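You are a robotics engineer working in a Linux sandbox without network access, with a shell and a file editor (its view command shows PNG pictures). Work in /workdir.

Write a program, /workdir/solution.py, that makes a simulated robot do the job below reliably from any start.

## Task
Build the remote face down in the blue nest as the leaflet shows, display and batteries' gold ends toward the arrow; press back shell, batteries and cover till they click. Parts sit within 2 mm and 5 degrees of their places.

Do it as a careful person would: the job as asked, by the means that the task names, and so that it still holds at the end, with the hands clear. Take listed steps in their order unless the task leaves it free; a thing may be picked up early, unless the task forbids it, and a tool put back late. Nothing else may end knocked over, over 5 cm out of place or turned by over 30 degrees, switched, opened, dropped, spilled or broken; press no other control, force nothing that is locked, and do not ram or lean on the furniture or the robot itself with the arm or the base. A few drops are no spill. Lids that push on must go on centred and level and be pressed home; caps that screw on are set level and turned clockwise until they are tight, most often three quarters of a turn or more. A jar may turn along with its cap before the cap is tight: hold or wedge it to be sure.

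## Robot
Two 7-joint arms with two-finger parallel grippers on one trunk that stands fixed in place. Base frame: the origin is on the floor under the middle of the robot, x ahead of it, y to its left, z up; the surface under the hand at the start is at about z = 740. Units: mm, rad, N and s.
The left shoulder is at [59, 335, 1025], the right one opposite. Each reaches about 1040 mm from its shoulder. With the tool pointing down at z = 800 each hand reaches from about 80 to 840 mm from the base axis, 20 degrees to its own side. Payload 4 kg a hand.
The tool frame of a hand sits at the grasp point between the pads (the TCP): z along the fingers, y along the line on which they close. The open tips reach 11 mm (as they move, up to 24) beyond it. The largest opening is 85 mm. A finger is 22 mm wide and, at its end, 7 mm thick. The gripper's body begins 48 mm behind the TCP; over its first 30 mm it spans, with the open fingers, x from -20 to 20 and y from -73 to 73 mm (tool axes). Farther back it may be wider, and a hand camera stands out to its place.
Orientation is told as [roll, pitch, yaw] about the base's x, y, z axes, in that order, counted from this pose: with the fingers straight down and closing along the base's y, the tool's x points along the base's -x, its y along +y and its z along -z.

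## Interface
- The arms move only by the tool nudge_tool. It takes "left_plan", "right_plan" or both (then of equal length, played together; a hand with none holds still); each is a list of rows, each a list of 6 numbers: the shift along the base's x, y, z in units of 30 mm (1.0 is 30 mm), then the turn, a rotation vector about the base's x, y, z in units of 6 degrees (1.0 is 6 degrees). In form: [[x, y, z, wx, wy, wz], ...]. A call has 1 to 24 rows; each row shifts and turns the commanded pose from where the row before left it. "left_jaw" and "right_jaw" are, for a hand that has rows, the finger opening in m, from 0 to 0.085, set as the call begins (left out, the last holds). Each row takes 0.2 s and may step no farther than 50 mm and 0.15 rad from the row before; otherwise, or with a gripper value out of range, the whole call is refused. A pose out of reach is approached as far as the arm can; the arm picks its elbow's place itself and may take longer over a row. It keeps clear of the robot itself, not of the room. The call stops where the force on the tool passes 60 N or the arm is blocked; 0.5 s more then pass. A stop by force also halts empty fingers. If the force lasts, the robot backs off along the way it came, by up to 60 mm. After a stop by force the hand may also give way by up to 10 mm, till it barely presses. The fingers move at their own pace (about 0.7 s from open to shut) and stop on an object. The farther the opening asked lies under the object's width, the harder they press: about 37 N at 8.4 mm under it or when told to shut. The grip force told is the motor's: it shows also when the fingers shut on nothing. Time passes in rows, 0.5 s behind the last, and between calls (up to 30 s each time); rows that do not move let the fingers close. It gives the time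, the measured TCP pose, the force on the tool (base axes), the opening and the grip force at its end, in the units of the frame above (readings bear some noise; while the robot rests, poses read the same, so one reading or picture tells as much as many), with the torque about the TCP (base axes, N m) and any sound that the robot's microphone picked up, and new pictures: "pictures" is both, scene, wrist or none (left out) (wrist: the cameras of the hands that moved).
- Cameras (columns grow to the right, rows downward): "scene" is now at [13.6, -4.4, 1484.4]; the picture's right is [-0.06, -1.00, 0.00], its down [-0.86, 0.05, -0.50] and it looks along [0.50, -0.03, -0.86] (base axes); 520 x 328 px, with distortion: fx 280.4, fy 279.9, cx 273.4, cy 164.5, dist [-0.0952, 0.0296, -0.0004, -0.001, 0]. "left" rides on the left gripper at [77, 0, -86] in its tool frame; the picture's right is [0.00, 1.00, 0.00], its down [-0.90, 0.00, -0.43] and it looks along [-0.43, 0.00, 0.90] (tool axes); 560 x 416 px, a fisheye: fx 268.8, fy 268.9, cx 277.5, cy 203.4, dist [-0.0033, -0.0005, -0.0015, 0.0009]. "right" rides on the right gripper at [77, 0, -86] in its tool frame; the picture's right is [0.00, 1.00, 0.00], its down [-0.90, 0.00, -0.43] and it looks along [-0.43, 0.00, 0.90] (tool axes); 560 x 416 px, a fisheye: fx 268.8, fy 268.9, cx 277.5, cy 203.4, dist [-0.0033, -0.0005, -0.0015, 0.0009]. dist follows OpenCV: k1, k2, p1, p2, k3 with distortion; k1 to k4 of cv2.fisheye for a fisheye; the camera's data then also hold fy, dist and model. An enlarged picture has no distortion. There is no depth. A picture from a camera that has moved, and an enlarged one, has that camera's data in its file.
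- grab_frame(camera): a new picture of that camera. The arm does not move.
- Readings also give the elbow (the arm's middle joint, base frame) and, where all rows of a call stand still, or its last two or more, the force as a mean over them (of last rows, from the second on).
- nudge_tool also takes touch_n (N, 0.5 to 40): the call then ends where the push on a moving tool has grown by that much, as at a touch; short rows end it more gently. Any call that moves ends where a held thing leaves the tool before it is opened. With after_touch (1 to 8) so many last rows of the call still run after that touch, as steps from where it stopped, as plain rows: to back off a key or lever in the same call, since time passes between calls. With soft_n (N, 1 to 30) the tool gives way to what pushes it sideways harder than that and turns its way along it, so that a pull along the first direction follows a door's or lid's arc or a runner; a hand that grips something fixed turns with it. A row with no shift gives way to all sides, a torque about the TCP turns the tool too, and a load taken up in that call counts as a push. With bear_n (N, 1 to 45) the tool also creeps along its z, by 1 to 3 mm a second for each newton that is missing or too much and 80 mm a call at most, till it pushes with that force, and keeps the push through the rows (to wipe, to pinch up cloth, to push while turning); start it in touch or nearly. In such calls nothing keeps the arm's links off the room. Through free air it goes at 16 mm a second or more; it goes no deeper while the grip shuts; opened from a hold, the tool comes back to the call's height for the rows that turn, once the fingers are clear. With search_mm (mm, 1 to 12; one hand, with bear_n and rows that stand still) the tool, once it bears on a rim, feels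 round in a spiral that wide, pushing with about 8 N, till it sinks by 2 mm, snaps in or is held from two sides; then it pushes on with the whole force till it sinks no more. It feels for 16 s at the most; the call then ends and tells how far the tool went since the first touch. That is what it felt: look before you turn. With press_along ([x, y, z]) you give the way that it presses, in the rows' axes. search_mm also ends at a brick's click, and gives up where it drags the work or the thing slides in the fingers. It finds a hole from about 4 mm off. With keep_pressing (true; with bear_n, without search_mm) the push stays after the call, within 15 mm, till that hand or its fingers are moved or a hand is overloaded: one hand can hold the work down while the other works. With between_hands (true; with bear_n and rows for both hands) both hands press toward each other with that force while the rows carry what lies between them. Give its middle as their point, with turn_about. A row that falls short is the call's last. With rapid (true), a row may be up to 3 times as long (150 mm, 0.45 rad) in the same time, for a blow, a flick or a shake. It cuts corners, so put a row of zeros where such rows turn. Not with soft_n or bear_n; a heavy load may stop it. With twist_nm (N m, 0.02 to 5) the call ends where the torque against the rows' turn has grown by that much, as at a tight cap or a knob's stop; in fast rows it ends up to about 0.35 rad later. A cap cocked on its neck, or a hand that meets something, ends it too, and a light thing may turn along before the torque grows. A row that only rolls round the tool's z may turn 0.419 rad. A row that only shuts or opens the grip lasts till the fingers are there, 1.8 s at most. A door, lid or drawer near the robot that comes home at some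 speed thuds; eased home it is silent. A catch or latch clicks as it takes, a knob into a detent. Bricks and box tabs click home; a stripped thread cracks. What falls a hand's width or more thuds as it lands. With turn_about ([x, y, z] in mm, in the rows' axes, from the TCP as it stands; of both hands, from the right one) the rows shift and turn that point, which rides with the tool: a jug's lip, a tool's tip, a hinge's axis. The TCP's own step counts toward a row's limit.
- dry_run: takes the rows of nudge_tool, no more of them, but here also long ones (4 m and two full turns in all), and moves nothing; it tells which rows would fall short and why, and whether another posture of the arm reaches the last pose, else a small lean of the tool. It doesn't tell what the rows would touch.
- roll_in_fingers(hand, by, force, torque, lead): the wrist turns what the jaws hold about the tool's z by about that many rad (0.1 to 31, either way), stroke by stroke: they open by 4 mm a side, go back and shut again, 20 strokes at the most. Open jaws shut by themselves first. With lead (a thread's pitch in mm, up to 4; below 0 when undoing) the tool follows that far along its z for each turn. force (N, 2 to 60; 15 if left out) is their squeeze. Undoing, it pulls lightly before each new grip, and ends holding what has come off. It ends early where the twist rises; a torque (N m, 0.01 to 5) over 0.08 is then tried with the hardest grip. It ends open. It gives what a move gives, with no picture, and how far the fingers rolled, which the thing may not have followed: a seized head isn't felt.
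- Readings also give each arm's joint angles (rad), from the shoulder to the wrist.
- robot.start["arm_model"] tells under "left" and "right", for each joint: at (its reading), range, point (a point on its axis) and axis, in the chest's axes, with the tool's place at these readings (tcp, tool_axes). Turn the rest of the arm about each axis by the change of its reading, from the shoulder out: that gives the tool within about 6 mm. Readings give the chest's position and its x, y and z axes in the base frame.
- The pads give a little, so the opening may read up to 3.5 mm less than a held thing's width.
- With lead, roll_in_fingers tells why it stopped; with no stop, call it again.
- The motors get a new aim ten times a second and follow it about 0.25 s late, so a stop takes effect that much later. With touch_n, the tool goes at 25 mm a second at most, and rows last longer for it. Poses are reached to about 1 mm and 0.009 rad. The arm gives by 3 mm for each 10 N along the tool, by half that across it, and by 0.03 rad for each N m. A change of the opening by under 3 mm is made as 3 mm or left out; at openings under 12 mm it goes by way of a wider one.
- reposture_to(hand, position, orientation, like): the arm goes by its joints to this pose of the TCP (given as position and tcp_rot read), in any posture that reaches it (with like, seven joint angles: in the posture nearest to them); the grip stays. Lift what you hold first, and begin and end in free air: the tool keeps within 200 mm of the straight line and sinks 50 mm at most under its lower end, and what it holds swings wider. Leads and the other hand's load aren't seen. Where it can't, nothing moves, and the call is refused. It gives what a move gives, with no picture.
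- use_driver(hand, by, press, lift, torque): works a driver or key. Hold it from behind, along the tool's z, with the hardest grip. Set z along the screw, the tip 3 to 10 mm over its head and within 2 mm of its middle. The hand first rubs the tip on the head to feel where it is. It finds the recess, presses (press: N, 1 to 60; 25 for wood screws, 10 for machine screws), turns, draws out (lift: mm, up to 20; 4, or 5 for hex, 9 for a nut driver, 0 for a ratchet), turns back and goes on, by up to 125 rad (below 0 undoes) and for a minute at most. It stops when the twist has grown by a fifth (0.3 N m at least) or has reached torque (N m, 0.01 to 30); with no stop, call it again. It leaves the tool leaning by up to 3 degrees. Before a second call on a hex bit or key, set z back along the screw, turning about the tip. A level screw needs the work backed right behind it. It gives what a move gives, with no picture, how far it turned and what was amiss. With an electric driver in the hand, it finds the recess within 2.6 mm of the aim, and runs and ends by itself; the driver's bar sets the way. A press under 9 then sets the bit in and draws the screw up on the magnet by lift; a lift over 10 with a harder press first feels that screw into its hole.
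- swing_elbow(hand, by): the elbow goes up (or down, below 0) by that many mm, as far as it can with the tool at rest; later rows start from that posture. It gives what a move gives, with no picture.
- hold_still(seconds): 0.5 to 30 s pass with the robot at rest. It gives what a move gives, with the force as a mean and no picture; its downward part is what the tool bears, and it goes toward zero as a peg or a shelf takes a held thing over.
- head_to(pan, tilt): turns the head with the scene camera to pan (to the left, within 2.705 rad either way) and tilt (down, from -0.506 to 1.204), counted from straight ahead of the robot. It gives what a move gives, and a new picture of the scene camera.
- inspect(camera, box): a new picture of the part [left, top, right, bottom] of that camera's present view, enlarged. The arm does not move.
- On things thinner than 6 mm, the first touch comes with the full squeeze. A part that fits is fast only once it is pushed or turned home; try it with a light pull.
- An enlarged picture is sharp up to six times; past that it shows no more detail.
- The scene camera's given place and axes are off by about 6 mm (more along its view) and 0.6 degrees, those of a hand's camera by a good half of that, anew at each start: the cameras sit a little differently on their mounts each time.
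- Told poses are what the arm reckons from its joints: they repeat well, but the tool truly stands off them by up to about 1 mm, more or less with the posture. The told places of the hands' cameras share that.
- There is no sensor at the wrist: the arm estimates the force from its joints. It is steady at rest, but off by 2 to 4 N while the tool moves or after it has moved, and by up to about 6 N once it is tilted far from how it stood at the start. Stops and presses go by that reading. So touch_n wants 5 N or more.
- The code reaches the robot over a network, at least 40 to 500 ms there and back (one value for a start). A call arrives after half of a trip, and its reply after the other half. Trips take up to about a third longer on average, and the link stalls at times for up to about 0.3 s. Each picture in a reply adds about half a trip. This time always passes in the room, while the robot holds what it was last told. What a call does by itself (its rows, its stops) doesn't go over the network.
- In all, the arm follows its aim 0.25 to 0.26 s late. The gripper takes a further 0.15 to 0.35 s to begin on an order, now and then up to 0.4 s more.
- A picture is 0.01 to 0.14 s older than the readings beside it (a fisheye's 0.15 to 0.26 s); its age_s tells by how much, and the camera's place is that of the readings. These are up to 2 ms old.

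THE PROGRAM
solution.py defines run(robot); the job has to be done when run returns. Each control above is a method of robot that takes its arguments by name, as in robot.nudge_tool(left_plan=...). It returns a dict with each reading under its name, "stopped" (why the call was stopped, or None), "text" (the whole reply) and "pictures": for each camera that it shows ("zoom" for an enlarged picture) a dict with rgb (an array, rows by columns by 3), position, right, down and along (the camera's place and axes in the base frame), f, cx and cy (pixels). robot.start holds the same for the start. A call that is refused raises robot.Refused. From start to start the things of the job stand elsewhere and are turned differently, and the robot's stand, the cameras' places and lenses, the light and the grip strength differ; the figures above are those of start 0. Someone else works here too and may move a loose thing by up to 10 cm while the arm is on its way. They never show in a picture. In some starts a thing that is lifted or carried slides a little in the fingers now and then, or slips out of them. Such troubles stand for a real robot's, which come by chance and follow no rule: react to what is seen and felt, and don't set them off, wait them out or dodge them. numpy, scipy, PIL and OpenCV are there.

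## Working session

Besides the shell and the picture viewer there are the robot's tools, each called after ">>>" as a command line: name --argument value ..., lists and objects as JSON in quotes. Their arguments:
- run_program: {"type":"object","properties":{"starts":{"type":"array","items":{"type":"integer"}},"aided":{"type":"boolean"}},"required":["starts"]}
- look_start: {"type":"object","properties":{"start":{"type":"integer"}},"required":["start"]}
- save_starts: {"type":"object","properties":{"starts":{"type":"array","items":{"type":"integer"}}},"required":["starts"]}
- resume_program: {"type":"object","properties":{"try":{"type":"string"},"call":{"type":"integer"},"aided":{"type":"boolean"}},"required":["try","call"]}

Start 0 reads:
time: 0.0
left_position: [495.9, 221.5, 1060.7]
left_tcp_rot: [0.0, 0.0, 0.0]
left_wrist_force: [0.0, 0.0, 0.0]
left_wrist_torque: [0.0, 0.0, 0.0]
left_grip_width: 85.1
left_finger_force: 0.0
left_joint angles: [-0.257, 0.442, -0.785, 1.379, 0.309, 1.447, 2.625]
left_elbow: [228.1, 382.0, 1406.9]
right_position: [479.1, -256.4, 1018.1]
right_tcp_rot: [0.0, 0.0, 0.0]
right_wrist_force: [0.0, 0.0, 0.0]
right_wrist_torque: [0.0, 0.0, 0.0]
right_grip_width: 85.1
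right_finger_force: 0.0
right_joint angles: [-0.461, 0.464, -0.955, 1.559, 0.387, 1.319, 2.601]
right_elbow: [221.0, -419.0, 1403.0]
chest position: [0.0, -0.1, 1024.9]
chest axes: [[1.0, 0.0, 0.0], [0.0, 1.0, 0.0], [0.0, 0.0, 1.0]]
head pan, tilt: [-0.063, 1.045]
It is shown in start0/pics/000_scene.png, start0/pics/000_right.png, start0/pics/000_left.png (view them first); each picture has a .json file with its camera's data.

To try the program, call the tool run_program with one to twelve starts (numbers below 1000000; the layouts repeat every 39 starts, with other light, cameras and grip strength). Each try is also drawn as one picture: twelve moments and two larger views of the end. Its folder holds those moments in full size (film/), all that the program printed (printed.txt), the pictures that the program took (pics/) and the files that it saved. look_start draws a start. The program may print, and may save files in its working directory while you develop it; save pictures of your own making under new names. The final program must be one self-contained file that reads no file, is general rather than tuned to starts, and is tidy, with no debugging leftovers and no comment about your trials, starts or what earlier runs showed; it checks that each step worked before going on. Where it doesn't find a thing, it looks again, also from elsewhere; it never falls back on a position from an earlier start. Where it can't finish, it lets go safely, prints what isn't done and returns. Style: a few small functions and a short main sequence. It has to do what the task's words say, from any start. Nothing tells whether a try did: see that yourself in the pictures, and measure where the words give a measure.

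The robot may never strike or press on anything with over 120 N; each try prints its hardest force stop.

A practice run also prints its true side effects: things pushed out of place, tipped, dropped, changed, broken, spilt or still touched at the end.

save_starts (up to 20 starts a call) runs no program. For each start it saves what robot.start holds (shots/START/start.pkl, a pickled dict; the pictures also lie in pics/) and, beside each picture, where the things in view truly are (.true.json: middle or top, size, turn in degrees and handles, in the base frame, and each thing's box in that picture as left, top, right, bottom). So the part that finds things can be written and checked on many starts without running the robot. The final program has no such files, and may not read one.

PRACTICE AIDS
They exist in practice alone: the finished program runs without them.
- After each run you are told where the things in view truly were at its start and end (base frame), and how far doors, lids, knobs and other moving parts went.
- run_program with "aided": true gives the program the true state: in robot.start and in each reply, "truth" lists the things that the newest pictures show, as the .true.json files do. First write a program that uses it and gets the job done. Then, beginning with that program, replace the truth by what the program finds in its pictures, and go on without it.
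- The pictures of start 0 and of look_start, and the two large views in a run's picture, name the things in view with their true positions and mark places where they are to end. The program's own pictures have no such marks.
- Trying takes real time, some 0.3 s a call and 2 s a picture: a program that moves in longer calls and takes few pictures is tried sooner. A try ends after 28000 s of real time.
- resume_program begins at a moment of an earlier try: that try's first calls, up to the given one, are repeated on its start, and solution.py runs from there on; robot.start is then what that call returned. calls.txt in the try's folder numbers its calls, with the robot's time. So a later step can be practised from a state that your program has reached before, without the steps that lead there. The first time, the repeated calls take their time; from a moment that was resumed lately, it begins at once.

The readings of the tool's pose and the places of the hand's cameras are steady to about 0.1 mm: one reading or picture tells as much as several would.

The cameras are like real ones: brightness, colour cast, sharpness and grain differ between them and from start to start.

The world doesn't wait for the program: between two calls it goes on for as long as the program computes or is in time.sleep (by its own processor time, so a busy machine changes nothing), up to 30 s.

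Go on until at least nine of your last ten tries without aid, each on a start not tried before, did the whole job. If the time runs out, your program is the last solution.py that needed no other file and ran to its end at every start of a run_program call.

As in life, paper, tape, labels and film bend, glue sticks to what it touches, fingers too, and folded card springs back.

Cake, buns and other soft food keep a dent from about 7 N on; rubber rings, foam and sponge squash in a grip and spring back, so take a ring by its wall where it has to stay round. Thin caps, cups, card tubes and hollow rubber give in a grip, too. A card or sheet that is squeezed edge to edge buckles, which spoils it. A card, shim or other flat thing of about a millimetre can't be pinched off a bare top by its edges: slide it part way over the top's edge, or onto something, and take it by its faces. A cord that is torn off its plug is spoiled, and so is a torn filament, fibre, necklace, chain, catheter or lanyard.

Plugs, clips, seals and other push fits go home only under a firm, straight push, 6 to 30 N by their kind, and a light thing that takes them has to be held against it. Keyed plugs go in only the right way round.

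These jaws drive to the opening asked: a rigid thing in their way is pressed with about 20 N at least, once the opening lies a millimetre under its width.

```bash
cd /workdir; ls -laR . | head -50; for f in start0/pics/*.json; do echo $f; cat $f; echo; done; nproc; python3 -V
```

```text
.:
total 16
drwxr-xr-x  4 agent agent 4096 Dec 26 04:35 .
drwxr-xr-x 22 root  root  4096 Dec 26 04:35 ..
drwxr-xr-x  2 agent agent 4096 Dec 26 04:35 pics
drwxr-xr-x  3 agent agent 4096 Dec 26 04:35 start0

./pics:
total 8
drwxr-xr-x 2 agent agent 4096 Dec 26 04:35 .
drwxr-xr-x 4 agent agent 4096 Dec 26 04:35 ..

./start0:
total 12
drwxr-xr-x 3 agent agent 4096 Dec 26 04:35 .
drwxr-xr-x 4 agent agent 4096 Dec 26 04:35 ..
drwxr-xr-x 2 agent agent 4096 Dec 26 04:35 pics

./start0/pics:
total 868
drwxr-xr-x 2 agent agent   4096 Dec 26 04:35 .
drwxr-xr-x 3 agent agent   4096 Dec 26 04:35 ..
-rw-r--r-- 1 agent agent    273 Jan  1  1970 000_left.json
-rw-r--r-- 1 agent agent 341438 Jan  1  1970 000_left.png
-rw-r--r-- 1 agent agent    269 Jan  1  1970 000_right.json
-rw-r--r-- 1 agent agent 296179 Jan  1  1970 000_right.png
-rw-r--r-- 1 agent agent    273 Jan  1  1970 000_scene.json
-rw-r--r-- 1 agent agent 223108 Jan  1  1970 000_scene.png
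start0/pics/000_left.json
{"position": [419.2, 221.8, 1146.8], "right": [-0.0002, 1.0, -0.0004], "down": [0.9026, 0.0004, 0.4305], "along": [0.4305, -0.0002, -0.9026], "f": 268.8, "cx": 277.5, "cy": 203.4, "fy": 268.9, "dist": [-0.0033, -0.0005, -0.0015, 0.0009], "model": "fisheye", "age_s": 0.212}
start0/pics/000_right.json
{"position": [402.4, -256.4, 1104.1], "right": [-0.0001, 1.0, 0.0001], "down": [0.9027, 0.0, 0.4304], "along": [0.4304, 0.0001, -0.9027], "f": 268.8, "cx": 277.5, "cy": 203.4, "fy": 268.9, "dist": [-0.0033, -0.0005, -0.0015, 0.0009], "model": "fisheye", "age_s": 0.203}
start0/pics/000_scene.json
{"position": [13.6, -4.4, 1484.4], "right": [-0.0634, -0.998, 0.0], "down": [-0.8631, 0.0548, -0.5021], "along": [0.5011, -0.0318, -0.8648], "f": 280.4, "cx": 273.4, "cy": 164.5, "fy": 279.9, "dist": [-0.0952, 0.0296, -0.0004, -0.001, 0], "model": "radial", "age_s": 0.081}
2
Python 3.13.15
```

View /workdir/start0/pics/000_scene.png

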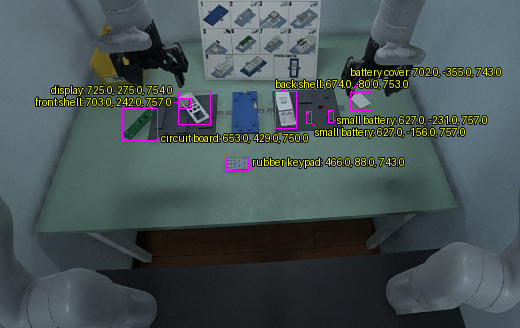

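View /workdir/start0/pics/000_right.png

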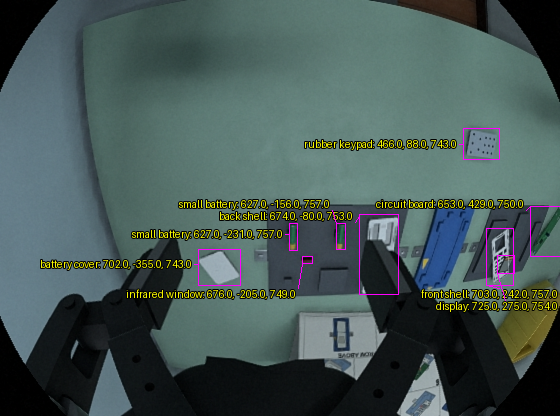

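View /workdir/start0/pics/000_left.png

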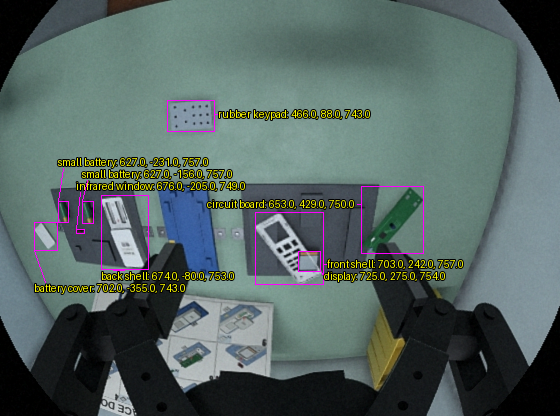

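>>> save_starts --starts '[0,1,2,3,4,5,6,7,8,9,10,11,12,13,14,15,16,17,18,19]'

```text
shots/0: start.pkl, pics/000_scene.true.json, pics/000_right.true.json, pics/000_left.true.json
shots/1: start.pkl, pics/000_scene.true.json, pics/000_right.true.json, pics/000_left.true.json
shots/2: start.pkl, pics/000_scene.true.json, pics/000_right.true.json, pics/000_left.true.json
shots/3: start.pkl, pics/000_scene.true.json, pics/000_right.true.json, pics/000_left.true.json
shots/4: start.pkl, pics/000_scene.true.json, pics/000_right.true.json, pics/000_left.true.json
shots/5: start.pkl, pics/000_scene.true.json, pics/000_right.true.json, pics/000_left.true.json
shots/6: start.pkl, pics/000_scene.true.json, pics/000_right.true.json, pics/000_left.true.json
shots/7: start.pkl, pics/000_scene.true.json, pics/000_right.true.json, pics/000_left.true.json
shots/8: start.pkl, pics/000_scene.true.json, pics/000_right.true.json, pics/000_left.true.json
shots/9: start.pkl, pics/000_scene.true.json, pics/000_right.true.json, pics/000_left.true.json
shots/10: start.pkl, pics/000_scene.true.json, pics/000_right.true.json, pics/000_left.true.json
shots/11: start.pkl, pics/000_scene.true.json, pics/000_right.true.json, pics/000_left.true.json
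shots/12: start.pkl, pics/000_scene.true.json, pics/000_right.true.json, pics/000_left.true.json
shots/13: start.pkl, pics/000_scene.true.json, pics/000_right.true.json, pics/000_left.true.json
shots/14: start.pkl, pics/000_scene.true.json, pics/000_right.true.json, pics/000_left.true.json
shots/15: start.pkl, pics/000_scene.true.json, pics/000_right.true.json, pics/000_left.true.json
shots/16: start.pkl, pics/000_scene.true.json, pics/000_right.true.json, pics/000_left.true.json
shots/17: start.pkl, pics/000_scene.true.json, pics/000_right.true.json, pics/000_left.true.json
shots/18: start.pkl, pics/000_scene.true.json, pics/000_right.true.json, pics/000_left.true.json
shots/19: start.pkl, pics/000_scene.true.json, pics/000_right.true.json, pics/000_left.true.json
```

>>> look_start --start 1

```text
time: 0.0
left_position: [425.6, 174.0, 1080.0]
left_tcp_rot: [0.0, 0.0, 0.0]
left_wrist_force: [0.0, 0.0, 0.0]
left_wrist_torque: [0.0, 0.0, 0.0]
left_grip_width: 85.2
left_finger_force: 0.1
left_joint angles: [-0.267, 0.328, -0.927, 1.491, 0.264, 1.452, 2.475]
left_elbow: [183.9, 372.0, 1425.1]
right_position: [476.6, -261.1, 1060.5]
right_tcp_rot: [0.0, 0.0, 0.002]
right_wrist_force: [0.0, 0.0, 0.0]
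right_wrist_torque: [0.0, 0.0, 0.0]
right_grip_width: 85.2
right_finger_force: 0.2
right_joint angles: [-0.611, 0.585, -1.333, 1.463, 0.567, 1.531, 2.44]
right_elbow: [240.0, -469.0, 1379.0]
chest position: [-0.0, 0.0, 1024.9]
chest axes: [[1.0, 0.0004, 0.0], [-0.0004, 1.0, 0.0], [0.0, 0.0, 1.0]]
head pan, tilt: [-0.058, 0.916]
pictures: runs/002_start1/pics/000_scene.png, runs/002_start1/pics/000_right.png, runs/002_start1/pics/000_left.png
```

```bash
cd /workdir; ls -R shots/0 runs; cat shots/0/pics/000_scene.true.json; echo; cat shots/0/pics/000_right.true.json; echo; python3 -c "
import pickle
d=pickle.load(open('shots/0/start.pkl','rb'))
for k,v in d.items():
    if k=='pictures':
        for c,p in v.items():
            print(c,{a:(b if a!='rgb' else b.shape) for a,b in p.items()})
    else: print(k,repr(v))
"
```

```text
runs:
002_start1

runs/002_start1:
pics

runs/002_start1/pics:
000_left.json
000_left.png
000_right.json
000_right.png
000_scene.json
000_scene.png

shots/0:
pics
start.pkl

shots/0/pics:
000_left.json
000_left.png
000_left.true.json
000_right.json
000_right.png
000_right.true.json
000_scene.json
000_scene.png
000_scene.true.json
{"time_s": 0.0, "things": [{"name": "front shell", "centre": [703.0, 242.0, 757.0], "size": [50.0, 153.0, 8.0], "yaw": 122.0, "tilt": 0, "foot_top_z": [752.0, 761.0], "box": [178, 91, 210, 124]}, {"name": "rubber keypad", "centre": [466.0, 88.0, 743.0], "size": [42.0, 67.0, 6.0], "yaw": 180.0, "tilt": 0, "foot_top_z": [740.0, 746.0], "box": [226, 157, 248, 170]}, {"name": "display", "centre": [725.0, 275.0, 754.0], "size": [38.0, 44.0, 5.0], "yaw": -90.0, "tilt": 1, "foot_top_z": [752.0, 757.0], "box": [179, 98, 190, 108]}, {"name": "circuit board", "centre": [653.0, 429.0, 750.0], "size": [43.0, 138.0, 12.0], "yaw":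 -125.0, "tilt": 3, "foot_top_z": [740.0, 761.0], "box": [122, 108, 157, 140]}, {"name": "infrared window", "centre": [676.0, -205.0, 749.0], "size": [18.0, 4.0, 11.0], "yaw": -86.0, "tilt": 0, "foot_top_z": [744.0, 755.0]}, {"name": "back shell", "centre": [674.0, -80.0, 753.0], "size": [50.0, 153.0, 17.0], "yaw": -85.0, "tilt": 0, "foot_top_z": [744.0, 761.0], "box": [275, 91, 296, 128]}, {"name": "small battery", "centre": [627.0, -156.0, 757.0], "size": [10.0, 44.0, 10.0], "yaw": -90.0, "tilt": 10, "foot_top_z": [751.0, 763.0], "box": [306, 111, 311, 123]}, {"name": "small battery", "centre": [627.0, -231.0, 757.0], "size": [10.0, 44.0, 10.0], "yaw": -90.0, "tilt": 10, "foot_top_z": [751.0, 763.0], "box": [328, 110, 333, 122]}, {"name": "battery cover", "centre": [702.0, -355.0, 743.0], "size": [50.0, 63.0, 6.0], "yaw": 117.0, "tilt": 0, "foot_top_z": [740.0, 746.0], "box": [350, 92, 371, 110]}]}
{"time_s": 0.0, "things": [{"name": "front shell", "centre": [703.0, 242.0, 757.0], "size": [50.0, 153.0, 8.0], "yaw": 122.0, "tilt": 0, "foot_top_z": [752.0, 761.0], "box": [486, 228, 513, 285]}, {"name": "rubber keypad", "centre": [466.0, 88.0, 743.0], "size": [42.0, 67.0, 6.0], "yaw": 180.0, "tilt": 0, "foot_top_z": [740.0, 746.0], "box": [463, 128, 499, 159]}, {"name": "display", "centre": [725.0, 275.0, 754.0], "size": [38.0, 44.0, 5.0], "yaw": -90.0, "tilt": 1, "foot_top_z": [752.0, 757.0], "box": [497, 255, 514, 273]}, {"name": "circuit board", "centre": [653.0, 429.0, 750.0], "size": [43.0, 138.0, 12.0], "yaw": -125.0, "tilt": 3, "foot_top_z": [740.0, 761.0], "box": [530, 206, 561, 256]}, {"name": "infrared window", "centre": [676.0, -205.0, 749.0], "size": [18.0, 4.0, 11.0], "yaw": -86.0, "tilt": 0, "foot_top_z": [744.0, 755.0], "box": [302, 256, 312, 263]}, {"name":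 "back shell", "centre": [674.0, -80.0, 753.0], "size": [50.0, 153.0, 17.0], "yaw": -85.0, "tilt": 0, "foot_top_z": [744.0, 761.0], "box": [359, 214, 398, 294]}, {"name": "small battery", "centre": [627.0, -156.0, 757.0], "size": [10.0, 44.0, 10.0], "yaw": -90.0, "tilt": 10, "foot_top_z": [751.0, 763.0], "box": [336, 223, 345, 249]}, {"name": "small battery", "centre": [627.0, -231.0, 757.0], "size": [10.0, 44.0, 10.0], "yaw": -90.0, "tilt": 10, "foot_top_z": [751.0, 763.0], "box": [289, 223, 297, 250]}, {"name": "battery cover", "centre": [702.0, -355.0, 743.0], "size": [50.0, 63.0, 6.0], "yaw": 117.0, "tilt": 0, "foot_top_z": [740.0, 746.0], "box": [198, 249, 240, 285]}]}
stopped None
text 'time: 0.0\nleft_position: [495.9, 221.5, 1060.7]\nleft_tcp_rot: [0.0, 0.0, 0.0]\nleft_wrist_force: [0.0, 0.0, 0.0]\nleft_wrist_torque: [0.0, 0.0, 0.0]\nleft_grip_width: 85.1\nleft_finger_force: 0.0\nleft_joint angles: [-0.257, 0.442, -0.785, 1.379, 0.309, 1.447, 2.625]\nleft_elbow: [228.1, 382.0, 1406.9]\nright_position: [479.1, -256.4, 1018.1]\nright_tcp_rot: [0.0, 0.0, 0.0]\nright_wrist_force: [0.0, 0.0, 0.0]\nright_wrist_torque: [0.0, 0.0, 0.0]\nright_grip_width: 85.1\nright_finger_force: 0.0\nright_joint angles: [-0.461, 0.464, -0.955, 1.559, 0.387, 1.319, 2.601]\nright_elbow: [221.0, -419.0, 1403.0]\nchest position: [0.0, -0.1, 1024.9]\nchest axes: [[1.0, 0.0, 0.0], [0.0, 1.0, 0.0], [0.0, 0.0, 1.0]]\nhead pan, tilt: [-0.063, 1.045]'
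time 0.0
left_position [495.9, 221.5, 1060.7]
left_tcp_rot [0.0, 0.0, 0.0]
left_wrist_force [0.0, 0.0, 0.0]
left_wrist_torque [0.0, 0.0, 0.0]
left_grip_width 85.1
left_finger_force 0.0
left_joint angles [-0.257, 0.442, -0.785, 1.379, 0.309, 1.447, 2.625]
left_elbow [228.1, 382.0, 1406.9]
right_position [479.1, -256.4, 1018.1]
right_tcp_rot [0.0, 0.0, 0.0]
right_wrist_force [0.0, 0.0, 0.0]
right_wrist_torque [0.0, 0.0, 0.0]
right_grip_width 85.1
right_finger_force 0.0
right_joint angles [-0.461, 0.464, -0.955, 1.559, 0.387, 1.319, 2.601]
right_elbow [221.0, -419.0, 1403.0]
chest position [0.0, -0.1, 1024.9]
chest axes [[1.0, 0.0, 0.0], [0.0, 1.0, 0.0], [0.0, 0.0, 1.0]]
head pan, tilt [-0.063, 1.045]
scene {'position': array([  13.6,   -4.4, 1484.4]), 'right': array([-0.0634, -0.998 ,  0.    ]), 'down': array([-0.8631,  0.0548, -0.5021]), 'along': array([ 0.5011, -0.0318, -0.8648]), 'f': 280.4, 'cx': 273.4, 'cy': 164.5, 'fy': 279.9, 'dist': array([-0.0952,  0.0296, -0.0004, -0.001 ,  0.    ]), 'model': 'radial', 'age_s': 0.081, 'rgb': (328, 520, 3)}
right {'position': array([ 402.4, -256.4, 1104.1]), 'right': array([-1.e-04,  1.e+00,  1.e-04]), 'down': array([0.9027, 0.    , 0.4304]), 'along': array([ 4.304e-01,  1.000e-04, -9.027e-01]), 'f': 268.8, 'cx': 277.5, 'cy': 203.4, 'fy': 268.9, 'dist': array([-0.0033, -0.0005, -0.0015,  0.0009]), 'model': 'fisheye', 'age_s': 0.203, 'rgb': (416, 560, 3)}
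left {'position': array([ 419.2,  221.8, 1146.8]), 'right': array([-2.e-04,  1.e+00, -4.e-04]), 'down': array([9.026e-01, 4.000e-04, 4.305e-01]), 'along': array([ 4.305e-01, -2.000e-04, -9.026e-01]), 'f': 268.8, 'cx': 277.5, 'cy': 203.4, 'fy': 268.9, 'dist': array([-0.0033, -0.0005, -0.0015,  0.0009]), 'model': 'fisheye', 'age_s': 0.212, 'rgb': (416, 560, 3)}
arm_model {'left': {'at': [-0.25674, 0.44122, -0.78453, 1.37864, 0.3084, 1.4467, 2.62463], 'range': [[-3.05433, 3.05433], [-2.19911, 2.19911], [-3.05433, 3.05433], [0.03491, 2.53073], [-3.05433, 3.05433], [-2.04204, 2.04204], [-3.05433, 3.05433]], 'point': [[60.0, 330.0, -128.4], [58.6, 335.2, 0.0], [143.9, 364.2, 190.2], [228.0, 381.6, 382.4], [405.0, 274.0, 358.5], [496.3, 221.8, 345.4], [496.1, 221.6, 177.9]], 'axis': [[0.0, 0.0, -1.0], [-0.254, 0.9672, 0.0], [0.413, 0.1085, 0.9042], [0.4382, 0.8467, -0.3017], [0.8626, -0.4905, -0.1239], [0.4943, 0.8693, -0.0005], [-0.0004, -0.0004, -1.0]], 'slides': [False, False, False, False, False, False, False], 'tcp': [496.1, 221.6, 35.9], 'tool_axes': [[-1.0, 0.0, 0.0004], [0.0, 1.0, -0.0004], [-0.0004, -0.0004, -1.0]]}, 'right': {'at': [-0.46147, 0.46426, -0.95557, 1.55945, 0.38694, 1.31999, 2.60019], 'range': [[-3.05433, 3.05433], [-2.19911, 2.19911], [-3.05433, 3.05433], [0.03491, 2.53073], [-3.05433, 3.05433], [-2.04204, 2.04204], [-3.05433, 3.05433]], 'point': [[60.0, -330.0, -128.4], [57.6, -334.8, 0.0], [139.1, -382.5, 188.1], [220.9, -419.0, 378.6], [391.5, -309.7, 329.1], [479.3, -256.6, 302.9], [479.2, -256.5, 135.4]], 'axis': [[0.0, 0.0, 1.0], [0.4453, 0.8954, 0.0], [-0.4009, 0.1994, -0.8941], [-0.3968, 0.8419, 0.3657], [-0.8302, -0.4991, 0.2482], [-0.5152, 0.8571, 0.0002], [0.0002, -0.0001, 1.0]], 'slides': [False, False, False, False, False, False, False], 'tcp':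 [479.2, -256.5, -6.6], 'tool_axes': [[-1.0, 0.0001, 0.0002], [0.0001, 1.0, 0.0001], [-0.0002, 0.0001, -1.0]]}}
```

View /workdir/runs/002_start1/pics/000_scene.png

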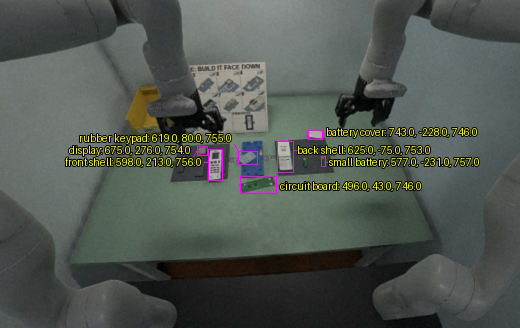

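>>> save_starts --starts '[20,21,22,23,24,25,26,27,28,29,30,31,32,33,34,35,36,37,38]'

```text
shots/20: start.pkl, pics/000_scene.true.json, pics/000_right.true.json, pics/000_left.true.json
shots/21: start.pkl, pics/000_scene.true.json, pics/000_right.true.json, pics/000_left.true.json
shots/22: start.pkl, pics/000_scene.true.json, pics/000_right.true.json, pics/000_left.true.json
shots/23: start.pkl, pics/000_scene.true.json, pics/000_right.true.json, pics/000_left.true.json
shots/24: start.pkl, pics/000_scene.true.json, pics/000_right.true.json, pics/000_left.true.json
shots/25: start.pkl, pics/000_scene.true.json, pics/000_right.true.json, pics/000_left.true.json
shots/26: start.pkl, pics/000_scene.true.json, pics/000_right.true.json, pics/000_left.true.json
shots/27: start.pkl, pics/000_scene.true.json, pics/000_right.true.json, pics/000_left.true.json
shots/28: start.pkl, pics/000_scene.true.json, pics/000_right.true.json, pics/000_left.true.json
shots/29: start.pkl, pics/000_scene.true.json, pics/000_right.true.json, pics/000_left.true.json
shots/30: start.pkl, pics/000_scene.true.json, pics/000_right.true.json, pics/000_left.true.json
shots/31: start.pkl, pics/000_scene.true.json, pics/000_right.true.json, pics/000_left.true.json
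shots/32: start.pkl, pics/000_scene.true.json, pics/000_right.true.json, pics/000_left.true.json
shots/33: start.pkl, pics/000_scene.true.json, pics/000_right.true.json, pics/000_left.true.json
shots/34: start.pkl, pics/000_scene.true.json, pics/000_right.true.json, pics/000_left.true.json
shots/35: start.pkl, pics/000_scene.true.json, pics/000_right.true.json, pics/000_left.true.json
shots/36: start.pkl, pics/000_scene.true.json, pics/000_right.true.json, pics/000_left.true.json
shots/37: start.pkl, pics/000_scene.true.json, pics/000_right.true.json, pics/000_left.true.json
shots/38: start.pkl, pics/000_scene.true.json, pics/000_right.true.json, pics/000_left.true.json
```

```bash
cd /workdir; cat > truth.py <<'E'
import json,glob,sys
def truth(s):
    out={}
    for c in ['scene','left','right']:
        try: d=json.load(open(f'shots/{s}/pics/000_{c}.true.json'))
        except: continue
        for t in d['things']:
            out[(t['name'],tuple(t['centre']))]=t
    return sorted(out.values(),key=lambda t:t['name'])
if __name__=='__main__':
  for s in map(int,sys.argv[1:]):
    print('start',s)
    for t in truth(s):
        print('  ',t['name'].ljust(16),t['centre'],t['size'],t['yaw'],t['tilt'],t['foot_top_z'],{k:v for k,v in t.items() if k not in('name','centre','size','yaw','tilt','foot_top_z','box')} or '')
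E
python3 truth.py $(seq 0 11)
```

```text
start 0
   back shell       [674.0, -80.0, 753.0] [50.0, 153.0, 17.0] -85.0 0 [744.0, 761.0] 
   battery cover    [702.0, -355.0, 743.0] [50.0, 63.0, 6.0] 117.0 0 [740.0, 746.0] 
   circuit board    [653.0, 429.0, 750.0] [43.0, 138.0, 12.0] -125.0 3 [740.0, 761.0] 
   display          [725.0, 275.0, 754.0] [38.0, 44.0, 5.0] -90.0 1 [752.0, 757.0] 
   front shell      [703.0, 242.0, 757.0] [50.0, 153.0, 8.0] 122.0 0 [752.0, 761.0] 
   infrared window  [676.0, -205.0, 749.0] [18.0, 4.0, 11.0] -86.0 0 [744.0, 755.0] 
   rubber keypad    [466.0, 88.0, 743.0] [42.0, 67.0, 6.0] 180.0 0 [740.0, 746.0] 
   small battery    [627.0, -156.0, 757.0] [10.0, 44.0, 10.0] -90.0 10 [751.0, 763.0] 
   small battery    [627.0, -231.0, 757.0] [10.0, 44.0, 10.0] -90.0 10 [751.0, 763.0] 
start 1
   back shell       [625.0, -75.0, 753.0] [50.0, 153.0, 17.0] -90.0 0 [744.0, 761.0] 
   battery cover    [743.0, -228.0, 746.0] [50.0, 63.0, 6.0] -15.0 4 [740.0, 751.0] 
   circuit board    [496.0, 43.0, 746.0] [43.0, 138.0, 12.0] 12.0 0 [740.0, 752.0] 
   display          [675.0, 276.0, 754.0] [38.0, 44.0, 5.0] -89.0 0 [752.0, 756.0] 
   front shell      [598.0, 213.0, 756.0] [50.0, 153.0, 8.0] -88.0 0 [752.0, 760.0] 
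   infrared window  [640.0, -235.0, 749.0] [18.0, 4.0, 11.0] -99.0 0 [744.0, 755.0] 
   rubber keypad    [619.0, 80.0, 755.0] [42.0, 67.0, 6.0] -144.0 3 [750.0, 760.0] 
   small battery    [577.0, -156.0, 757.0] [10.0, 44.0, 10.0] -90.0 10 [751.0, 763.0] 
   small battery    [577.0, -231.0, 757.0] [10.0, 44.0, 10.0] -90.0 10 [751.0, 763.0] 
start 2
   back shell       [469.0, -110.0, 751.0] [50.0, 153.0, 17.0] -82.0 2 [740.0, 762.0] 
   battery cover    [475.0, -338.0, 743.0] [50.0, 63.0, 6.0] -136.0 0 [740.0, 746.0] 
   circuit board    [662.0, 87.0, 751.0] [43.0, 138.0, 12.0] -88.0 1 [744.0, 759.0] 
   display          [674.0, 221.0, 754.0] [38.0, 44.0, 5.0] -84.0 0 [752.0, 756.0] 
   front shell      [478.0, 120.0, 744.0] [50.0, 153.0, 8.0] -163.0 0 [740.0, 748.0] 
   infrared window  [697.0, -254.0, 749.0] [18.0, 4.0, 11.0] -82.0 0 [744.0, 755.0] 
   leaflet          [865.0, 55.0, 873.0] [420.0, 193.0, 265.0] -88.0 0 [740.0, 1005.0] 
   rubber keypad    [678.0, 401.0, 743.0] [42.0, 67.0, 6.0] -80.0 0 [740.0, 746.0] 
   small battery    [577.0, -206.0, 757.0] [10.0, 44.0, 10.0] -90.0 10 [751.0, 763.0] 
   small battery    [577.0, -281.0, 757.0] [10.0, 44.0, 10.0] -90.0 10 [751.0, 763.0] 
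start 3
   back shell       [496.0, 35.0, 751.0] [50.0, 153.0, 17.0] -107.0 2 [740.0, 762.0] 
   battery cover    [524.0, -273.0, 743.0] [50.0, 63.0, 6.0] 173.0 0 [740.0, 746.0] 
   circuit board    [551.0, 432.0, 750.0] [43.0, 138.0, 12.0] 131.0 0 [744.0, 756.0] 
   display          [679.0, 325.0, 754.0] [38.0, 44.0, 5.0] -86.0 0 [752.0, 756.0] 
   front shell      [582.0, 267.0, 756.0] [50.0, 153.0, 8.0] -143.0 0 [752.0, 760.0] 
   infrared window  [609.0, -139.0, 749.0] [18.0, 4.0, 11.0] -92.0 0 [744.0, 755.0] 
   rubber keypad    [475.0, 235.0, 743.0] [42.0, 67.0, 6.0] -7.0 0 [740.0, 746.0] 
   small battery    [577.0, -106.0, 757.0] [10.0, 44.0, 10.0] -90.0 10 [751.0, 763.0] 
   small battery    [577.0, -181.0, 757.0] [10.0, 44.0, 10.0] -90.0 10 [751.0, 763.0] 
start 4
   back shell       [529.0, -24.0, 751.0] [50.0, 153.0, 17.0] 49.0 2 [740.0, 763.0] 
   battery cover    [501.0, -231.0, 743.0] [50.0, 63.0, 6.0] 7.0 0 [740.0, 746.0] 
   circuit board    [640.0, 448.0, 749.0] [43.0, 138.0, 12.0] 135.0 9 [740.0, 759.0] 
   display          [674.0, 275.0, 754.0] [38.0, 44.0, 5.0] -97.0 0 [752.0, 756.0] 
   front shell      [659.0, 171.0, 756.0] [50.0, 153.0, 8.0] -108.0 0 [752.0, 760.0] 
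   infrared window  [639.0, -223.0, 749.0] [18.0, 4.0, 11.0] -82.0 0 [744.0, 755.0] 
   rubber keypad    [524.0, 368.0, 746.0] [42.0, 67.0, 6.0] 101.0 6 [740.0, 753.0] 
   small battery    [577.0, -156.0, 757.0] [10.0, 44.0, 10.0] -90.0 10 [751.0, 763.0] 
   small battery    [577.0, -231.0, 757.0] [10.0, 44.0, 10.0] -90.0 10 [751.0, 763.0] 
start 5
   back shell       [489.0, -69.0, 749.0] [50.0, 153.0, 17.0] 24.0 0 [740.0, 757.0] 
   battery cover    [706.0, -278.0, 752.0] [50.0, 63.0, 6.0] 46.0 8 [744.0, 761.0] 
   circuit board    [625.0, 150.0, 757.0] [43.0, 138.0, 12.0] -121.0 8 [744.0, 771.0] 
   display          [725.0, 125.0, 754.0] [38.0, 44.0, 5.0] -90.0 0 [752.0, 756.0] 
   front shell      [631.0, 332.0, 744.0] [50.0, 153.0, 8.0] 82.0 0 [740.0, 748.0] 
   infrared window  [699.0, -357.0, 749.0] [18.0, 4.0, 11.0] -94.0 0 [744.0, 755.0] 
   rubber keypad    [686.0, -88.0, 755.0] [42.0, 67.0, 6.0] -143.0 0 [752.0, 758.0] 
   small battery    [627.0, -306.0, 757.0] [10.0, 44.0, 10.0] -90.0 10 [751.0, 763.0] 
   small battery    [627.0, -381.0, 757.0] [10.0, 44.0, 10.0] -90.0 10 [751.0, 763.0] 
start 6
   back shell       [506.0, -17.0, 749.0] [50.0, 153.0, 17.0] 141.0 0 [740.0, 757.0] 
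   battery cover    [686.0, -135.0, 747.0] [50.0, 63.0, 6.0] -112.0 0 [744.0, 750.0] 
   circuit board    [464.0, 195.0, 746.0] [43.0, 138.0, 12.0] -2.0 0 [740.0, 752.0] 
   display          [726.0, 223.0, 754.0] [38.0, 44.0, 5.0] -102.0 0 [752.0, 756.0] 
   front shell      [667.0, 77.0, 756.0] [50.0, 153.0, 8.0] -9.0 0 [752.0, 760.0] 
   infrared window  [678.0, -255.0, 749.0] [18.0, 4.0, 11.0] -73.0 0 [744.0, 755.0] 
   rubber keypad    [770.0, 420.0, 743.0] [42.0, 67.0, 6.0] -71.0 0 [740.0, 746.0] 
   small battery    [627.0, -206.0, 757.0] [10.0, 44.0, 10.0] -90.0 10 [751.0, 763.0] 
   small battery    [627.0, -281.0, 757.0] [10.0, 44.0, 10.0] -90.0 10 [751.0, 763.0] 
start 7
   back shell       [410.0, -185.0, 749.0] [50.0, 153.0, 17.0] 173.0 0 [740.0, 757.0] 
   battery cover    [460.0, 72.0, 743.0] [50.0, 63.0, 6.0] 9.0 0 [740.0, 746.0] 
   circuit board    [688.0, 465.0, 746.0] [43.0, 138.0, 12.0] 60.0 0 [740.0, 752.0] 
   display          [675.0, 275.0, 754.0] [38.0, 44.0, 5.0] -90.0 0 [752.0, 757.0] 
   front shell      [657.0, 246.0, 756.0] [50.0, 153.0, 8.0] 174.0 1 [752.0, 761.0] 
   infrared window  [691.0, -240.0, 749.0] [18.0, 4.0, 11.0] -60.0 0 [744.0, 755.0] 
   leaflet          [884.0, -68.0, 873.0] [420.0, 193.0, 265.0] -103.0 0 [740.0, 1005.0] 
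   rubber keypad    [639.0, -13.0, 747.0] [42.0, 67.0, 6.0] -95.0 8 [740.0, 755.0] 
   small battery    [577.0, -156.0, 757.0] [10.0, 44.0, 10.0] -90.0 10 [751.0, 763.0] 
   small battery    [577.0, -231.0, 757.0] [10.0, 44.0, 10.0] -90.0 10 [751.0, 763.0] 
start 8
   back shell       [568.0, -58.0, 753.0] [50.0, 153.0, 17.0] 79.0 0 [744.0, 761.0] 
   battery cover    [787.0, -265.0, 743.0] [50.0, 63.0, 6.0] 73.0 0 [740.0, 746.0] 
   circuit board    [642.0, 306.0, 755.0] [43.0, 138.0, 12.0] 90.0 12 [744.0, 766.0] 
   display          [675.0, 276.0, 757.0] [38.0, 44.0, 5.0] -90.0 12 [751.0, 763.0] 
   front shell      [625.0, 195.0, 756.0] [50.0, 153.0, 8.0] -90.0 0 [752.0, 760.0] 
   infrared window  [624.0, -214.0, 749.0] [18.0, 4.0, 11.0] -104.0 0 [744.0, 755.0] 
   leaflet          [879.0, 190.0, 873.0] [420.0, 193.0, 265.0] -100.0 0 [740.0, 1005.0] 
   rubber keypad    [412.0, 161.0, 743.0] [42.0, 67.0, 6.0] -94.0 0 [740.0, 746.0] 
   small battery    [577.0, -156.0, 757.0] [10.0, 44.0, 10.0] -90.0 10 [751.0, 763.0] 
   small battery    [577.0, -231.0, 757.0] [10.0, 44.0, 10.0] -90.0 10 [751.0, 763.0] 
start 9
   back shell       [463.0, -120.0, 751.0] [50.0, 153.0, 17.0] 64.0 2 [740.0, 762.0] 
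   battery cover    [717.0, -103.0, 746.0] [50.0, 63.0, 6.0] 40.0 5 [740.0, 751.0] 
   circuit board    [730.0, 272.0, 750.0] [43.0, 138.0, 12.0] -88.0 3 [740.0, 759.0] 
   display          [650.0, 220.0, 752.0] [38.0, 44.0, 5.0] -88.0 17 [743.0, 760.0] 
   front shell      [655.0, 141.0, 756.0] [50.0, 153.0, 8.0] -105.0 0 [752.0, 760.0] 
   infrared window  [628.0, -250.0, 749.0] [18.0, 4.0, 11.0] -121.0 0 [744.0, 755.0] 
   rubber keypad    [582.0, 422.0, 743.0] [42.0, 67.0, 6.0] 83.0 0 [740.0, 746.0] 
   small battery    [577.0, -206.0, 757.0] [10.0, 44.0, 10.0] -90.0 10 [751.0, 763.0] 
   small battery    [577.0, -281.0, 757.0] [10.0, 44.0, 10.0] -90.0 10 [751.0, 763.0] 
start 10
   back shell       [710.0, -23.0, 754.0] [50.0, 153.0, 17.0] 84.0 2 [744.0, 763.0] 
   battery cover    [697.0, -134.0, 753.0] [50.0, 63.0, 6.0] -179.0 8 [744.0, 761.0] 
   circuit board    [640.0, 329.0, 758.0] [43.0, 138.0, 12.0] 21.0 0 [752.0, 764.0] 
   display          [725.0, 275.0, 754.0] [38.0, 44.0, 5.0] -90.0 0 [752.0, 756.0] 
   front shell      [741.0, 147.0, 756.0] [50.0, 153.0, 8.0] 167.0 0 [752.0, 761.0] 
   infrared window  [691.0, -213.0, 749.0] [18.0, 4.0, 11.0] -99.0 0 [744.0, 755.0] 
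   rubber keypad    [523.0, 0.0, 743.0] [42.0, 67.0, 6.0] -172.0 0 [740.0, 746.0] 
   small battery    [627.0, -156.0, 757.0] [10.0, 44.0, 10.0] -90.0 10 [751.0, 763.0] 
   small battery    [627.0, -231.0, 757.0] [10.0, 44.0, 10.0] -90.0 10 [751.0, 763.0] 
start 11
   back shell       [538.0, -74.0, 753.0] [50.0, 153.0, 17.0] 67.0 0 [744.0, 761.0] 
   battery cover    [642.0, 57.0, 755.0] [50.0, 63.0, 6.0] -29.0 0 [752.0, 758.0] 
   circuit board    [668.0, 295.0, 759.0] [43.0, 138.0, 12.0] 39.0 1 [752.0, 765.0] 
   display          [675.0, 275.0, 754.0] [38.0, 44.0, 5.0] -90.0 0 [752.0, 757.0] 
   front shell      [422.0, 64.0, 744.0] [50.0, 153.0, 8.0] -56.0 0 [740.0, 748.0] 
   infrared window  [640.0, -240.0, 749.0] [18.0, 4.0, 11.0] -87.0 0 [744.0, 755.0] 
   rubber keypad    [534.0, 259.0, 750.0] [42.0, 67.0, 6.0] -180.0 25 [739.0, 762.0] 
   small battery    [577.0, -156.0, 757.0] [10.0, 44.0, 10.0] -90.0 10 [751.0, 763.0] 
   small battery    [577.0, -231.0, 757.0] [10.0, 44.0, 10.0] -90.0 10 [751.0, 763.0] 
```

```bash
cd /workdir; python3 truth.py $(seq 12 38) | sed 's/\.0//g' | awk '{$1=$1};1' | sed 's/\[50, 153, 17\]//; s/\[50, 63, 6\]//; s/\[43, 138, 12\]//; s/\[38, 44, 5\]//; s/\[50, 153, 8\]//; s/\[18, 4, 11\]//; s/\[42, 67, 6\]//; s/\[10, 44, 10\]//; s/, /,/g; s/small battery/bat/; s/infrared window/ir/; s/rubber keypad/key/; s/circuit board/pcb/; s/battery cover/cov/; s/front shell/front/; s/back shell/back/' | tr '\n' ';' | sed 's/start /\n/g; s/  */ /g'
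```

```text
12;back [491,-75,751] 92 2 [740,763];cov [379,-200,743] -86 0 [740,746];pcb [573,381,755] 105 15 [744,767];display [675,275,754] -90 0 [752,756];front [672,-119,755] 25 5 [744,766];ir [631,-245,749] -117 0 [744,755];key [610,113,751] -98 17 [741,761];bat [577,-156,757] -90 10 [751,763];bat [577,-231,757] -90 10 [751,763];
13;back [531,-3,751] -130 2 [740,761];cov [678,-368,743] -127 0 [740,746];pcb [547,315,749] -84 2 [740,758];display [722,272,754] -99 0 [752,756];front [711,171,756] 116 0 [752,760];ir [626,-193,749] -105 0 [744,755];key [579,188,747] -5 12 [739,755];bat [627,-156,757] -90 10 [751,763];bat [627,-231,757] -90 10 [751,763];
14;back [531,-66,749] -148 0 [740,757];cov [729,162,753] 51 5 [746,760];pcb [744,309,759] 119 1 [752,765];display [775,325,754] -90 1 [752,757];front [492,287,744] 17 0 [740,748];ir [721,-141,749] -86 0 [744,755];key [563,153,743] -121 0 [740,746];bat [677,-106,757] -90 10 [751,763];bat [677,-181,757] -90 10 [751,763];
15;back [500,45,749] -80 0 [740,757];cov [506,-211,743] -129 0 [740,746];pcb [488,233,746] 137 0 [740,752];display [732,230,754] -83 0 [752,757];front [732,289,758] -151 4 [749,767];ir [699,-263,749] -123 0 [744,755];key [634,125,755] 96 0 [752,758];bat [627,-206,757] -90 10 [751,763];bat [627,-281,757] -90 10 [751,763];
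16;back [625,-25,753] -90 0 [744,761];cov [439,-244,743] -109 0 [740,746];pcb [523,400,750] -19 5 [740,759];display [675,325,754] -90 0 [752,757];front [671,294,756] -139 1 [752,761];ir [622,-153,749] -98 0 [744,755];leaflet [874,153,873] [420,193,265] -84 0 [740,1005];key [601,88,755] 164 3 [750,760];bat [577,-106,757] -90 10 [751,763];bat [577,-181,757] -90 10 [751,763];
17;back [430,-330,749] -176 0 [740,757];cov [735,-357,745] -19 5 [740,751];pcb [542,151,757] -30 9 [740,774];display [678,200,750] -86 16 [743,758];front [722,91,750] -174 14 [740,760];ir [652,-319,749] -108 0 [744,755];key [644,-24,755] -177 3 [750,760];bat [577,-256,757] -90 10 [751,763];bat [577,-331,757] -90 10 [751,763];
18;back [647,-285,751] 161 2 [740,762];cov [583,15,746] -176 4 [740,752];pcb [640,505,746] 135 0 [740,752];display [718,322,754] -91 0 [752,757];front [567,179,751] 140 5 [740,761];ir [692,-159,749] -102 0 [744,755];key [751,289,753] 132 17 [739,766];bat [627,-106,757] -90 10 [751,763];bat [627,-181,757] -90 10 [751,763];
19;back [487,36,749] 0 0 [740,757];cov [725,-109,747] -118 0 [744,750];pcb [742,316,756] -134 12 [740,772];display [725,225,754] -90 0 [752,756];front [705,91,756] -15 0 [752,760];ir [698,-265,749] -85 0 [744,755];key [520,357,743] -5 0 [740,746];bat [627,-206,757] -90 10 [751,763];bat [627,-281,757] -90 10 [751,763];
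20;back [605,-15,751] 72 2 [740,762];cov [600,-239,745] -53 3 [740,751];pcb [682,377,757] 48 10 [740,774];display [775,275,754] -90 0 [752,756];front [727,156,753] 104 12 [740,766];ir [683,-101,749] -70 0 [744,755];key [597,203,743] -169 0 [740,746];bat [677,-156,757] -90 10 [751,763];bat [677,-231,757] -90 10 [751,763];
21;back [409,4,749] 75 0 [740,757];cov [482,-271,743] -168 0 [740,746];pcb [590,125,754] 97 5 [746,763];display [679,274,754] -84 0 [752,756];front [625,195,756] -90 0 [752,760];ir [620,-236,749] -81 0 [744,755];leaflet [859,17,873] [420,193,265] -83 0 [740,1005];key [729,349,746] 105 6 [739,753];bat [577,-156,757] -90 10 [751,763];bat [577,-231,757] -90 10 [751,763];
22;back [621,13,754] 101 2 [744,763];cov [894,-144,743] -172 0 [740,746];pcb [552,389,752] 90 5 [740,764];display [706,326,753] -100 20 [743,764];front [554,163,750] 109 14 [740,760];key [719,251,755] -175 0 [752,758];bat [627,-106,757] -90 10 [751,763];bat [627,-181,757] -90 10 [751,763];
23;back [407,-408,749] 72 0 [740,757];cov [610,-12,755] -154 6 [748,762];pcb [690,219,758] -14 0 [752,765];display [675,175,754] -90 1 [752,757];front [477,-38,744] -5 0 [740,748];ir [605,-290,749] -66 0 [744,755];leaflet [846,22,873] [420,193,265] -90 0 [740,1005];key [724,358,743] -8 0 [740,746];bat [577,-256,757] -90 10 [751,763];bat [577,-331,757] -90 10 [751,763];
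24;back [575,9,751] -98 3 [740,763];cov [672,115,755] -24 0 [752,758];pcb [688,303,759] -163 2 [752,766];display [725,325,755] -90 2 [752,758];front [619,479,747] 86 8 [740,755];ir [694,-178,749] -78 0 [744,755];key [525,353,743] 151 0 [740,746];bat [627,-106,757] -90 10 [751,763];bat [627,-181,757] -90 10 [751,763];
25;back [485,-222,749] 11 0 [740,757];cov [492,-64,743] -52 0 [740,746];pcb [772,314,750] 152 4 [740,760];display [725,225,754] -90 0 [752,756];front [593,290,753] 121 7 [740,766];ir [710,-272,746] -94 90 [744,748];key [497,50,743] -108 0 [740,746];bat [627,-206,757] -90 10 [751,763];bat [627,-281,757] -90 10 [751,763];
26;back [640,52,754] -80 2 [744,763];cov [730,-257,743] 26 0 [740,746];pcb [647,467,758] -108 0 [752,764];display [676,379,754] -93 0 [752,756];front [450,209,744] -38 0 [740,748];ir [630,-98,749] -78 0 [744,755];key [503,342,745] 147 4 [740,751];bat [577,-56,757] -90 10 [751,763];bat [577,-131,757] -90 10 [751,763];
27;back [625,25,753] -90 0 [744,761];cov [694,186,754] 179 2 [750,759];pcb [733,424,749] -1 6 [740,757];display [644,368,751] -82 15 [743,759];front [484,155,750] 38 5 [740,760];ir [614,-98,749] -82 0 [744,755];key [639,523,745] -102 6 [740,750];bat [577,-56,757] -90 10 [751,763];bat [577,-131,757] -90 10 [751,763];
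28;back [690,-115,753] 33 0 [744,761];cov [568,-350,745] -71 4 [740,751];pcb [598,333,756] -124 10 [740,771];display [675,225,754] -90 0 [752,757];front [586,203,757] 117 1 [751,762];ir [688,-264,749] -101 0 [744,755];key [507,36,749] -155 12 [739,758];bat [577,-206,757] -90 10 [751,763];bat [577,-281,757] -90 10 [751,763];
29;back [541,139,749] -177 0 [740,757];cov [786,-201,746] 121 4 [740,752];pcb [707,396,758] 59 0 [752,764];display [725,325,754] -90 0 [752,756];front [677,144,756] 8 0 [752,760];ir [638,-48,749] -89 0 [744,755];key [565,324,749] -121 11 [739,760];bat [627,-106,757] -90 10 [751,763];bat [627,-181,757] -90 10 [751,763];
30;back [625,-75,753] -90 0 [744,761];cov [503,-163,745] 24 4 [740,751];pcb [615,432,752] 12 5 [740,765];display [675,275,754] -90 0 [752,756];front [480,250,746] 148 2 [740,752];ir [624,-225,749] -109 0 [744,755];key [456,21,743] 54 0 [740,746];bat [577,-156,757] -90 10 [751,763];bat [577,-231,757] -90 10 [751,763];
31;back [538,-83,751] 100 4 [740,762];cov [737,-33,748] -11 12 [740,757];pcb [742,338,749] 75 2 [740,758];display [675,225,754] -90 0 [752,756];front [604,93,750] 89 1 [744,755];ir [638,-249,749] -68 0 [744,755];leaflet [889,61,873] [420,193,265] -90 0 [740,1005];key [536,260,750] -176 23 [738,761];bat [577,-206,757] -90 10 [751,763];bat [577,-281,757] -90 10 [751,763];
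32;back [660,16,752] -77 2 [743,762];cov [478,-118,743] -105 0 [740,746];pcb [433,220,746] 151 0 [740,752];display [725,325,755] -90 1 [752,757];front [697,317,757] -90 1 [752,762];ir [625,-73,749] -99 0 [744,755];key [588,166,750] -80 22 [738,761];bat [627,-106,757] -90 10 [751,763];bat [627,-181,757] -90 10 [751,763];
33;back [612,-232,751] 86 4 [740,762];cov [546,67,743] 111 0 [740,746];pcb [702,548,746] 125 0 [740,752];display [769,325,754] -98 0 [752,756];front [773,211,754] -114 11 [740,768];ir [693,-69,749] -62 0 [744,755];key [619,267,746] -34 6 [739,752];bat [677,-106,757] -90 10 [751,763];bat [677,-181,757] -90 10 [751,763];
34;back [715,40,753] -59 0 [744,761];cov [474,-185,743] -87 0 [740,746];pcb [755,475,754] -106 11 [740,769];display [725,375,754] -90 0 [752,756];front [509,198,749] -92 4 [740,758];ir [709,-127,749] -62 0 [744,755];key [470,370,743] -137 0 [740,746];bat [627,-56,757] -90 10 [751,763];bat [627,-131,757] -90 10 [751,763];
35;back [564,10,753] -79 0 [744,761];cov [708,-258,743] 21 0 [740,746];pcb [690,469,756] -143 16 [744,768];display [675,375,754] -90 0 [752,756];front [628,268,756] 136 0 [752,760];ir [569,-99,749] -96 0 [744,755];leaflet [869,88,873] [420,193,265] -84 0 [740,1005];key [433,185,743] 115 0 [740,746];bat [577,-56,757] -90 10 [751,763];bat [577,-131,757] -90 10 [751,763];
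36;back [404,-204,749] -172 0 [740,757];cov [451,21,743] 87 0 [740,746];pcb [594,322,758] 169 0 [752,764];display [667,273,754] -94 0 [752,756];front [687,127,750] 101 9 [740,761];ir [650,-232,749] -106 0 [744,755];key [392,287,743] -121 0 [740,746];bat [577,-156,757] -90 10 [751,763];bat [577,-231,757] -90 10 [751,763];
37;back [612,2,753] 94 0 [744,761];cov [694,106,751] 66 13 [740,763];pcb [663,582,746] -88 0 [740,752];display [720,379,754] -81 0 [752,756];front [622,315,756] 178 0 [752,760];ir [671,-117,749] -86 0 [744,755];key [514,142,743] -158 0 [740,746];bat [627,-56,757] -90 10 [751,763];bat [627,-131,757] -90 10 [751,763];
38;back [539,-15,751] -102 3 [740,763];cov [417,-150,743] 124 0 [740,746];pcb [712,397,754] 143 6 [740,767];display [673,275,754] -89 0 [752,756];front [476,164,744] -3 0 [740,748];ir [645,-236,749] -105 0 [744,755];leaflet [847,-39,873] [420,193,265] -91 0 [740,1005];key [563,126,748] 109 12 [739,758];bat [577,-156,757] -90 10 [751,763];bat [577,-231,757] -90 10 [751,763];
```

```bash
cd /workdir; cat > solution.py <<'E'
import numpy as np
def run(robot):
    s=robot.start
    r=robot.inspect(camera='scene',box=[190,0,330,88])
    r=robot.head_to(pan=0.0,tilt=0.6)
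    r=robot.inspect(camera='scene',box=[170,80,360,210])
    print(r['text'])
    print({k:v for k,v in r['pictures']['zoom'].items() if k!='rgb'}, r['pictures']['zoom']['rgb'].shape)
    r=robot.inspect(camera='left',box=[150,170,250,290])
    print({k:v for k,v in r['pictures']['zoom'].items() if k!='rgb'}, r['pictures']['zoom']['rgb'].shape)
    r=robot.inspect(camera='left',box=[230,170,400,290])
    r=robot.inspect(camera='right',box=[250,190,420,310])
    print(r.keys())
E
```

```text
(no output)
```

>>> run_program --starts '[0]' --aided true

```text
start 0: the program ran to its end; ended at 4 s after 6 calls; force stops 0; side effects: none; picture: runs/004_start0/film.png
truly, at the start (base frame, mm): front shell middle [703.0, 242.0, 757.0], turned 122.0 degrees; rubber keypad middle [466.0, 88.0, 743.0], turned 180.0 degrees; display middle [725.0, 275.0, 754.0], turned -90.0 degrees; circuit board middle [653.0, 429.0, 750.0], turned -125.0 degrees; infrared window middle [676.0, -205.0, 749.0], turned -86.0 degrees; back shell middle [674.0, -80.0, 753.0], turned -85.0 degrees; small battery middle [627.0, -156.0, 757.0], turned -90.0 degrees; small battery middle [627.0, -231.0, 757.0], turned -90.0 degrees; battery cover middle [702.0, -355.0, 743.0], turned 117.0 degrees
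truly, at the end (base frame, mm): front shell middle [703.0, 242.0, 757.0], turned 122.0 degrees; rubber keypad middle [466.0, 88.0, 743.0], turned 180.0 degrees; display middle [725.0, 275.0, 754.0], turned -90.0 degrees; circuit board middle [653.0, 429.0, 750.0], turned -125.0 degrees; infrared window middle [676.0, -205.0, 749.0], turned -86.0 degrees; back shell middle [674.0, -80.0, 753.0], turned -85.0 degrees; small battery middle [627.0, -156.0, 757.0], turned -90.0 degrees; small battery middle [627.0, -231.0, 757.0], turned -90.0 degrees; battery cover middle [702.0, -355.0, 743.0], turned 117.0 degrees
2.47 times; it has an f, cx and cy of its own
{'position': array([  37.2,    0. , 1521.3]), 'right': array([ 7.e-04, -1.e+00,  0.e+00]), 'down': array([-5.641e-01, -4.000e-04, -8.257e-01]), 'along': array([ 8.257e-01,  5.000e-04, -5.641e-01]), 'f': 692.1, 'cx': 281.1, 'cy': 213.0, 'age_s': 0.093} (327, 520, 3)
{'position': array([ 419.2,  221.8, 1146.8]), 'right': array([-2.e-04,  1.e+00, -4.e-04]), 'down': array([9.026e-01, 4.000e-04, 4.305e-01]), 'along': array([ 4.305e-01, -2.000e-04, -9.026e-01]), 'f': 1123.1, 'cx': 638.1, 'cy': 152.0, 'age_s': 0.203} (560, 560, 3)
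dict_keys(['stopped', 'text', '2.84 times; it has an f, cx and cy of its own', 'truth', 'pictures'])
```

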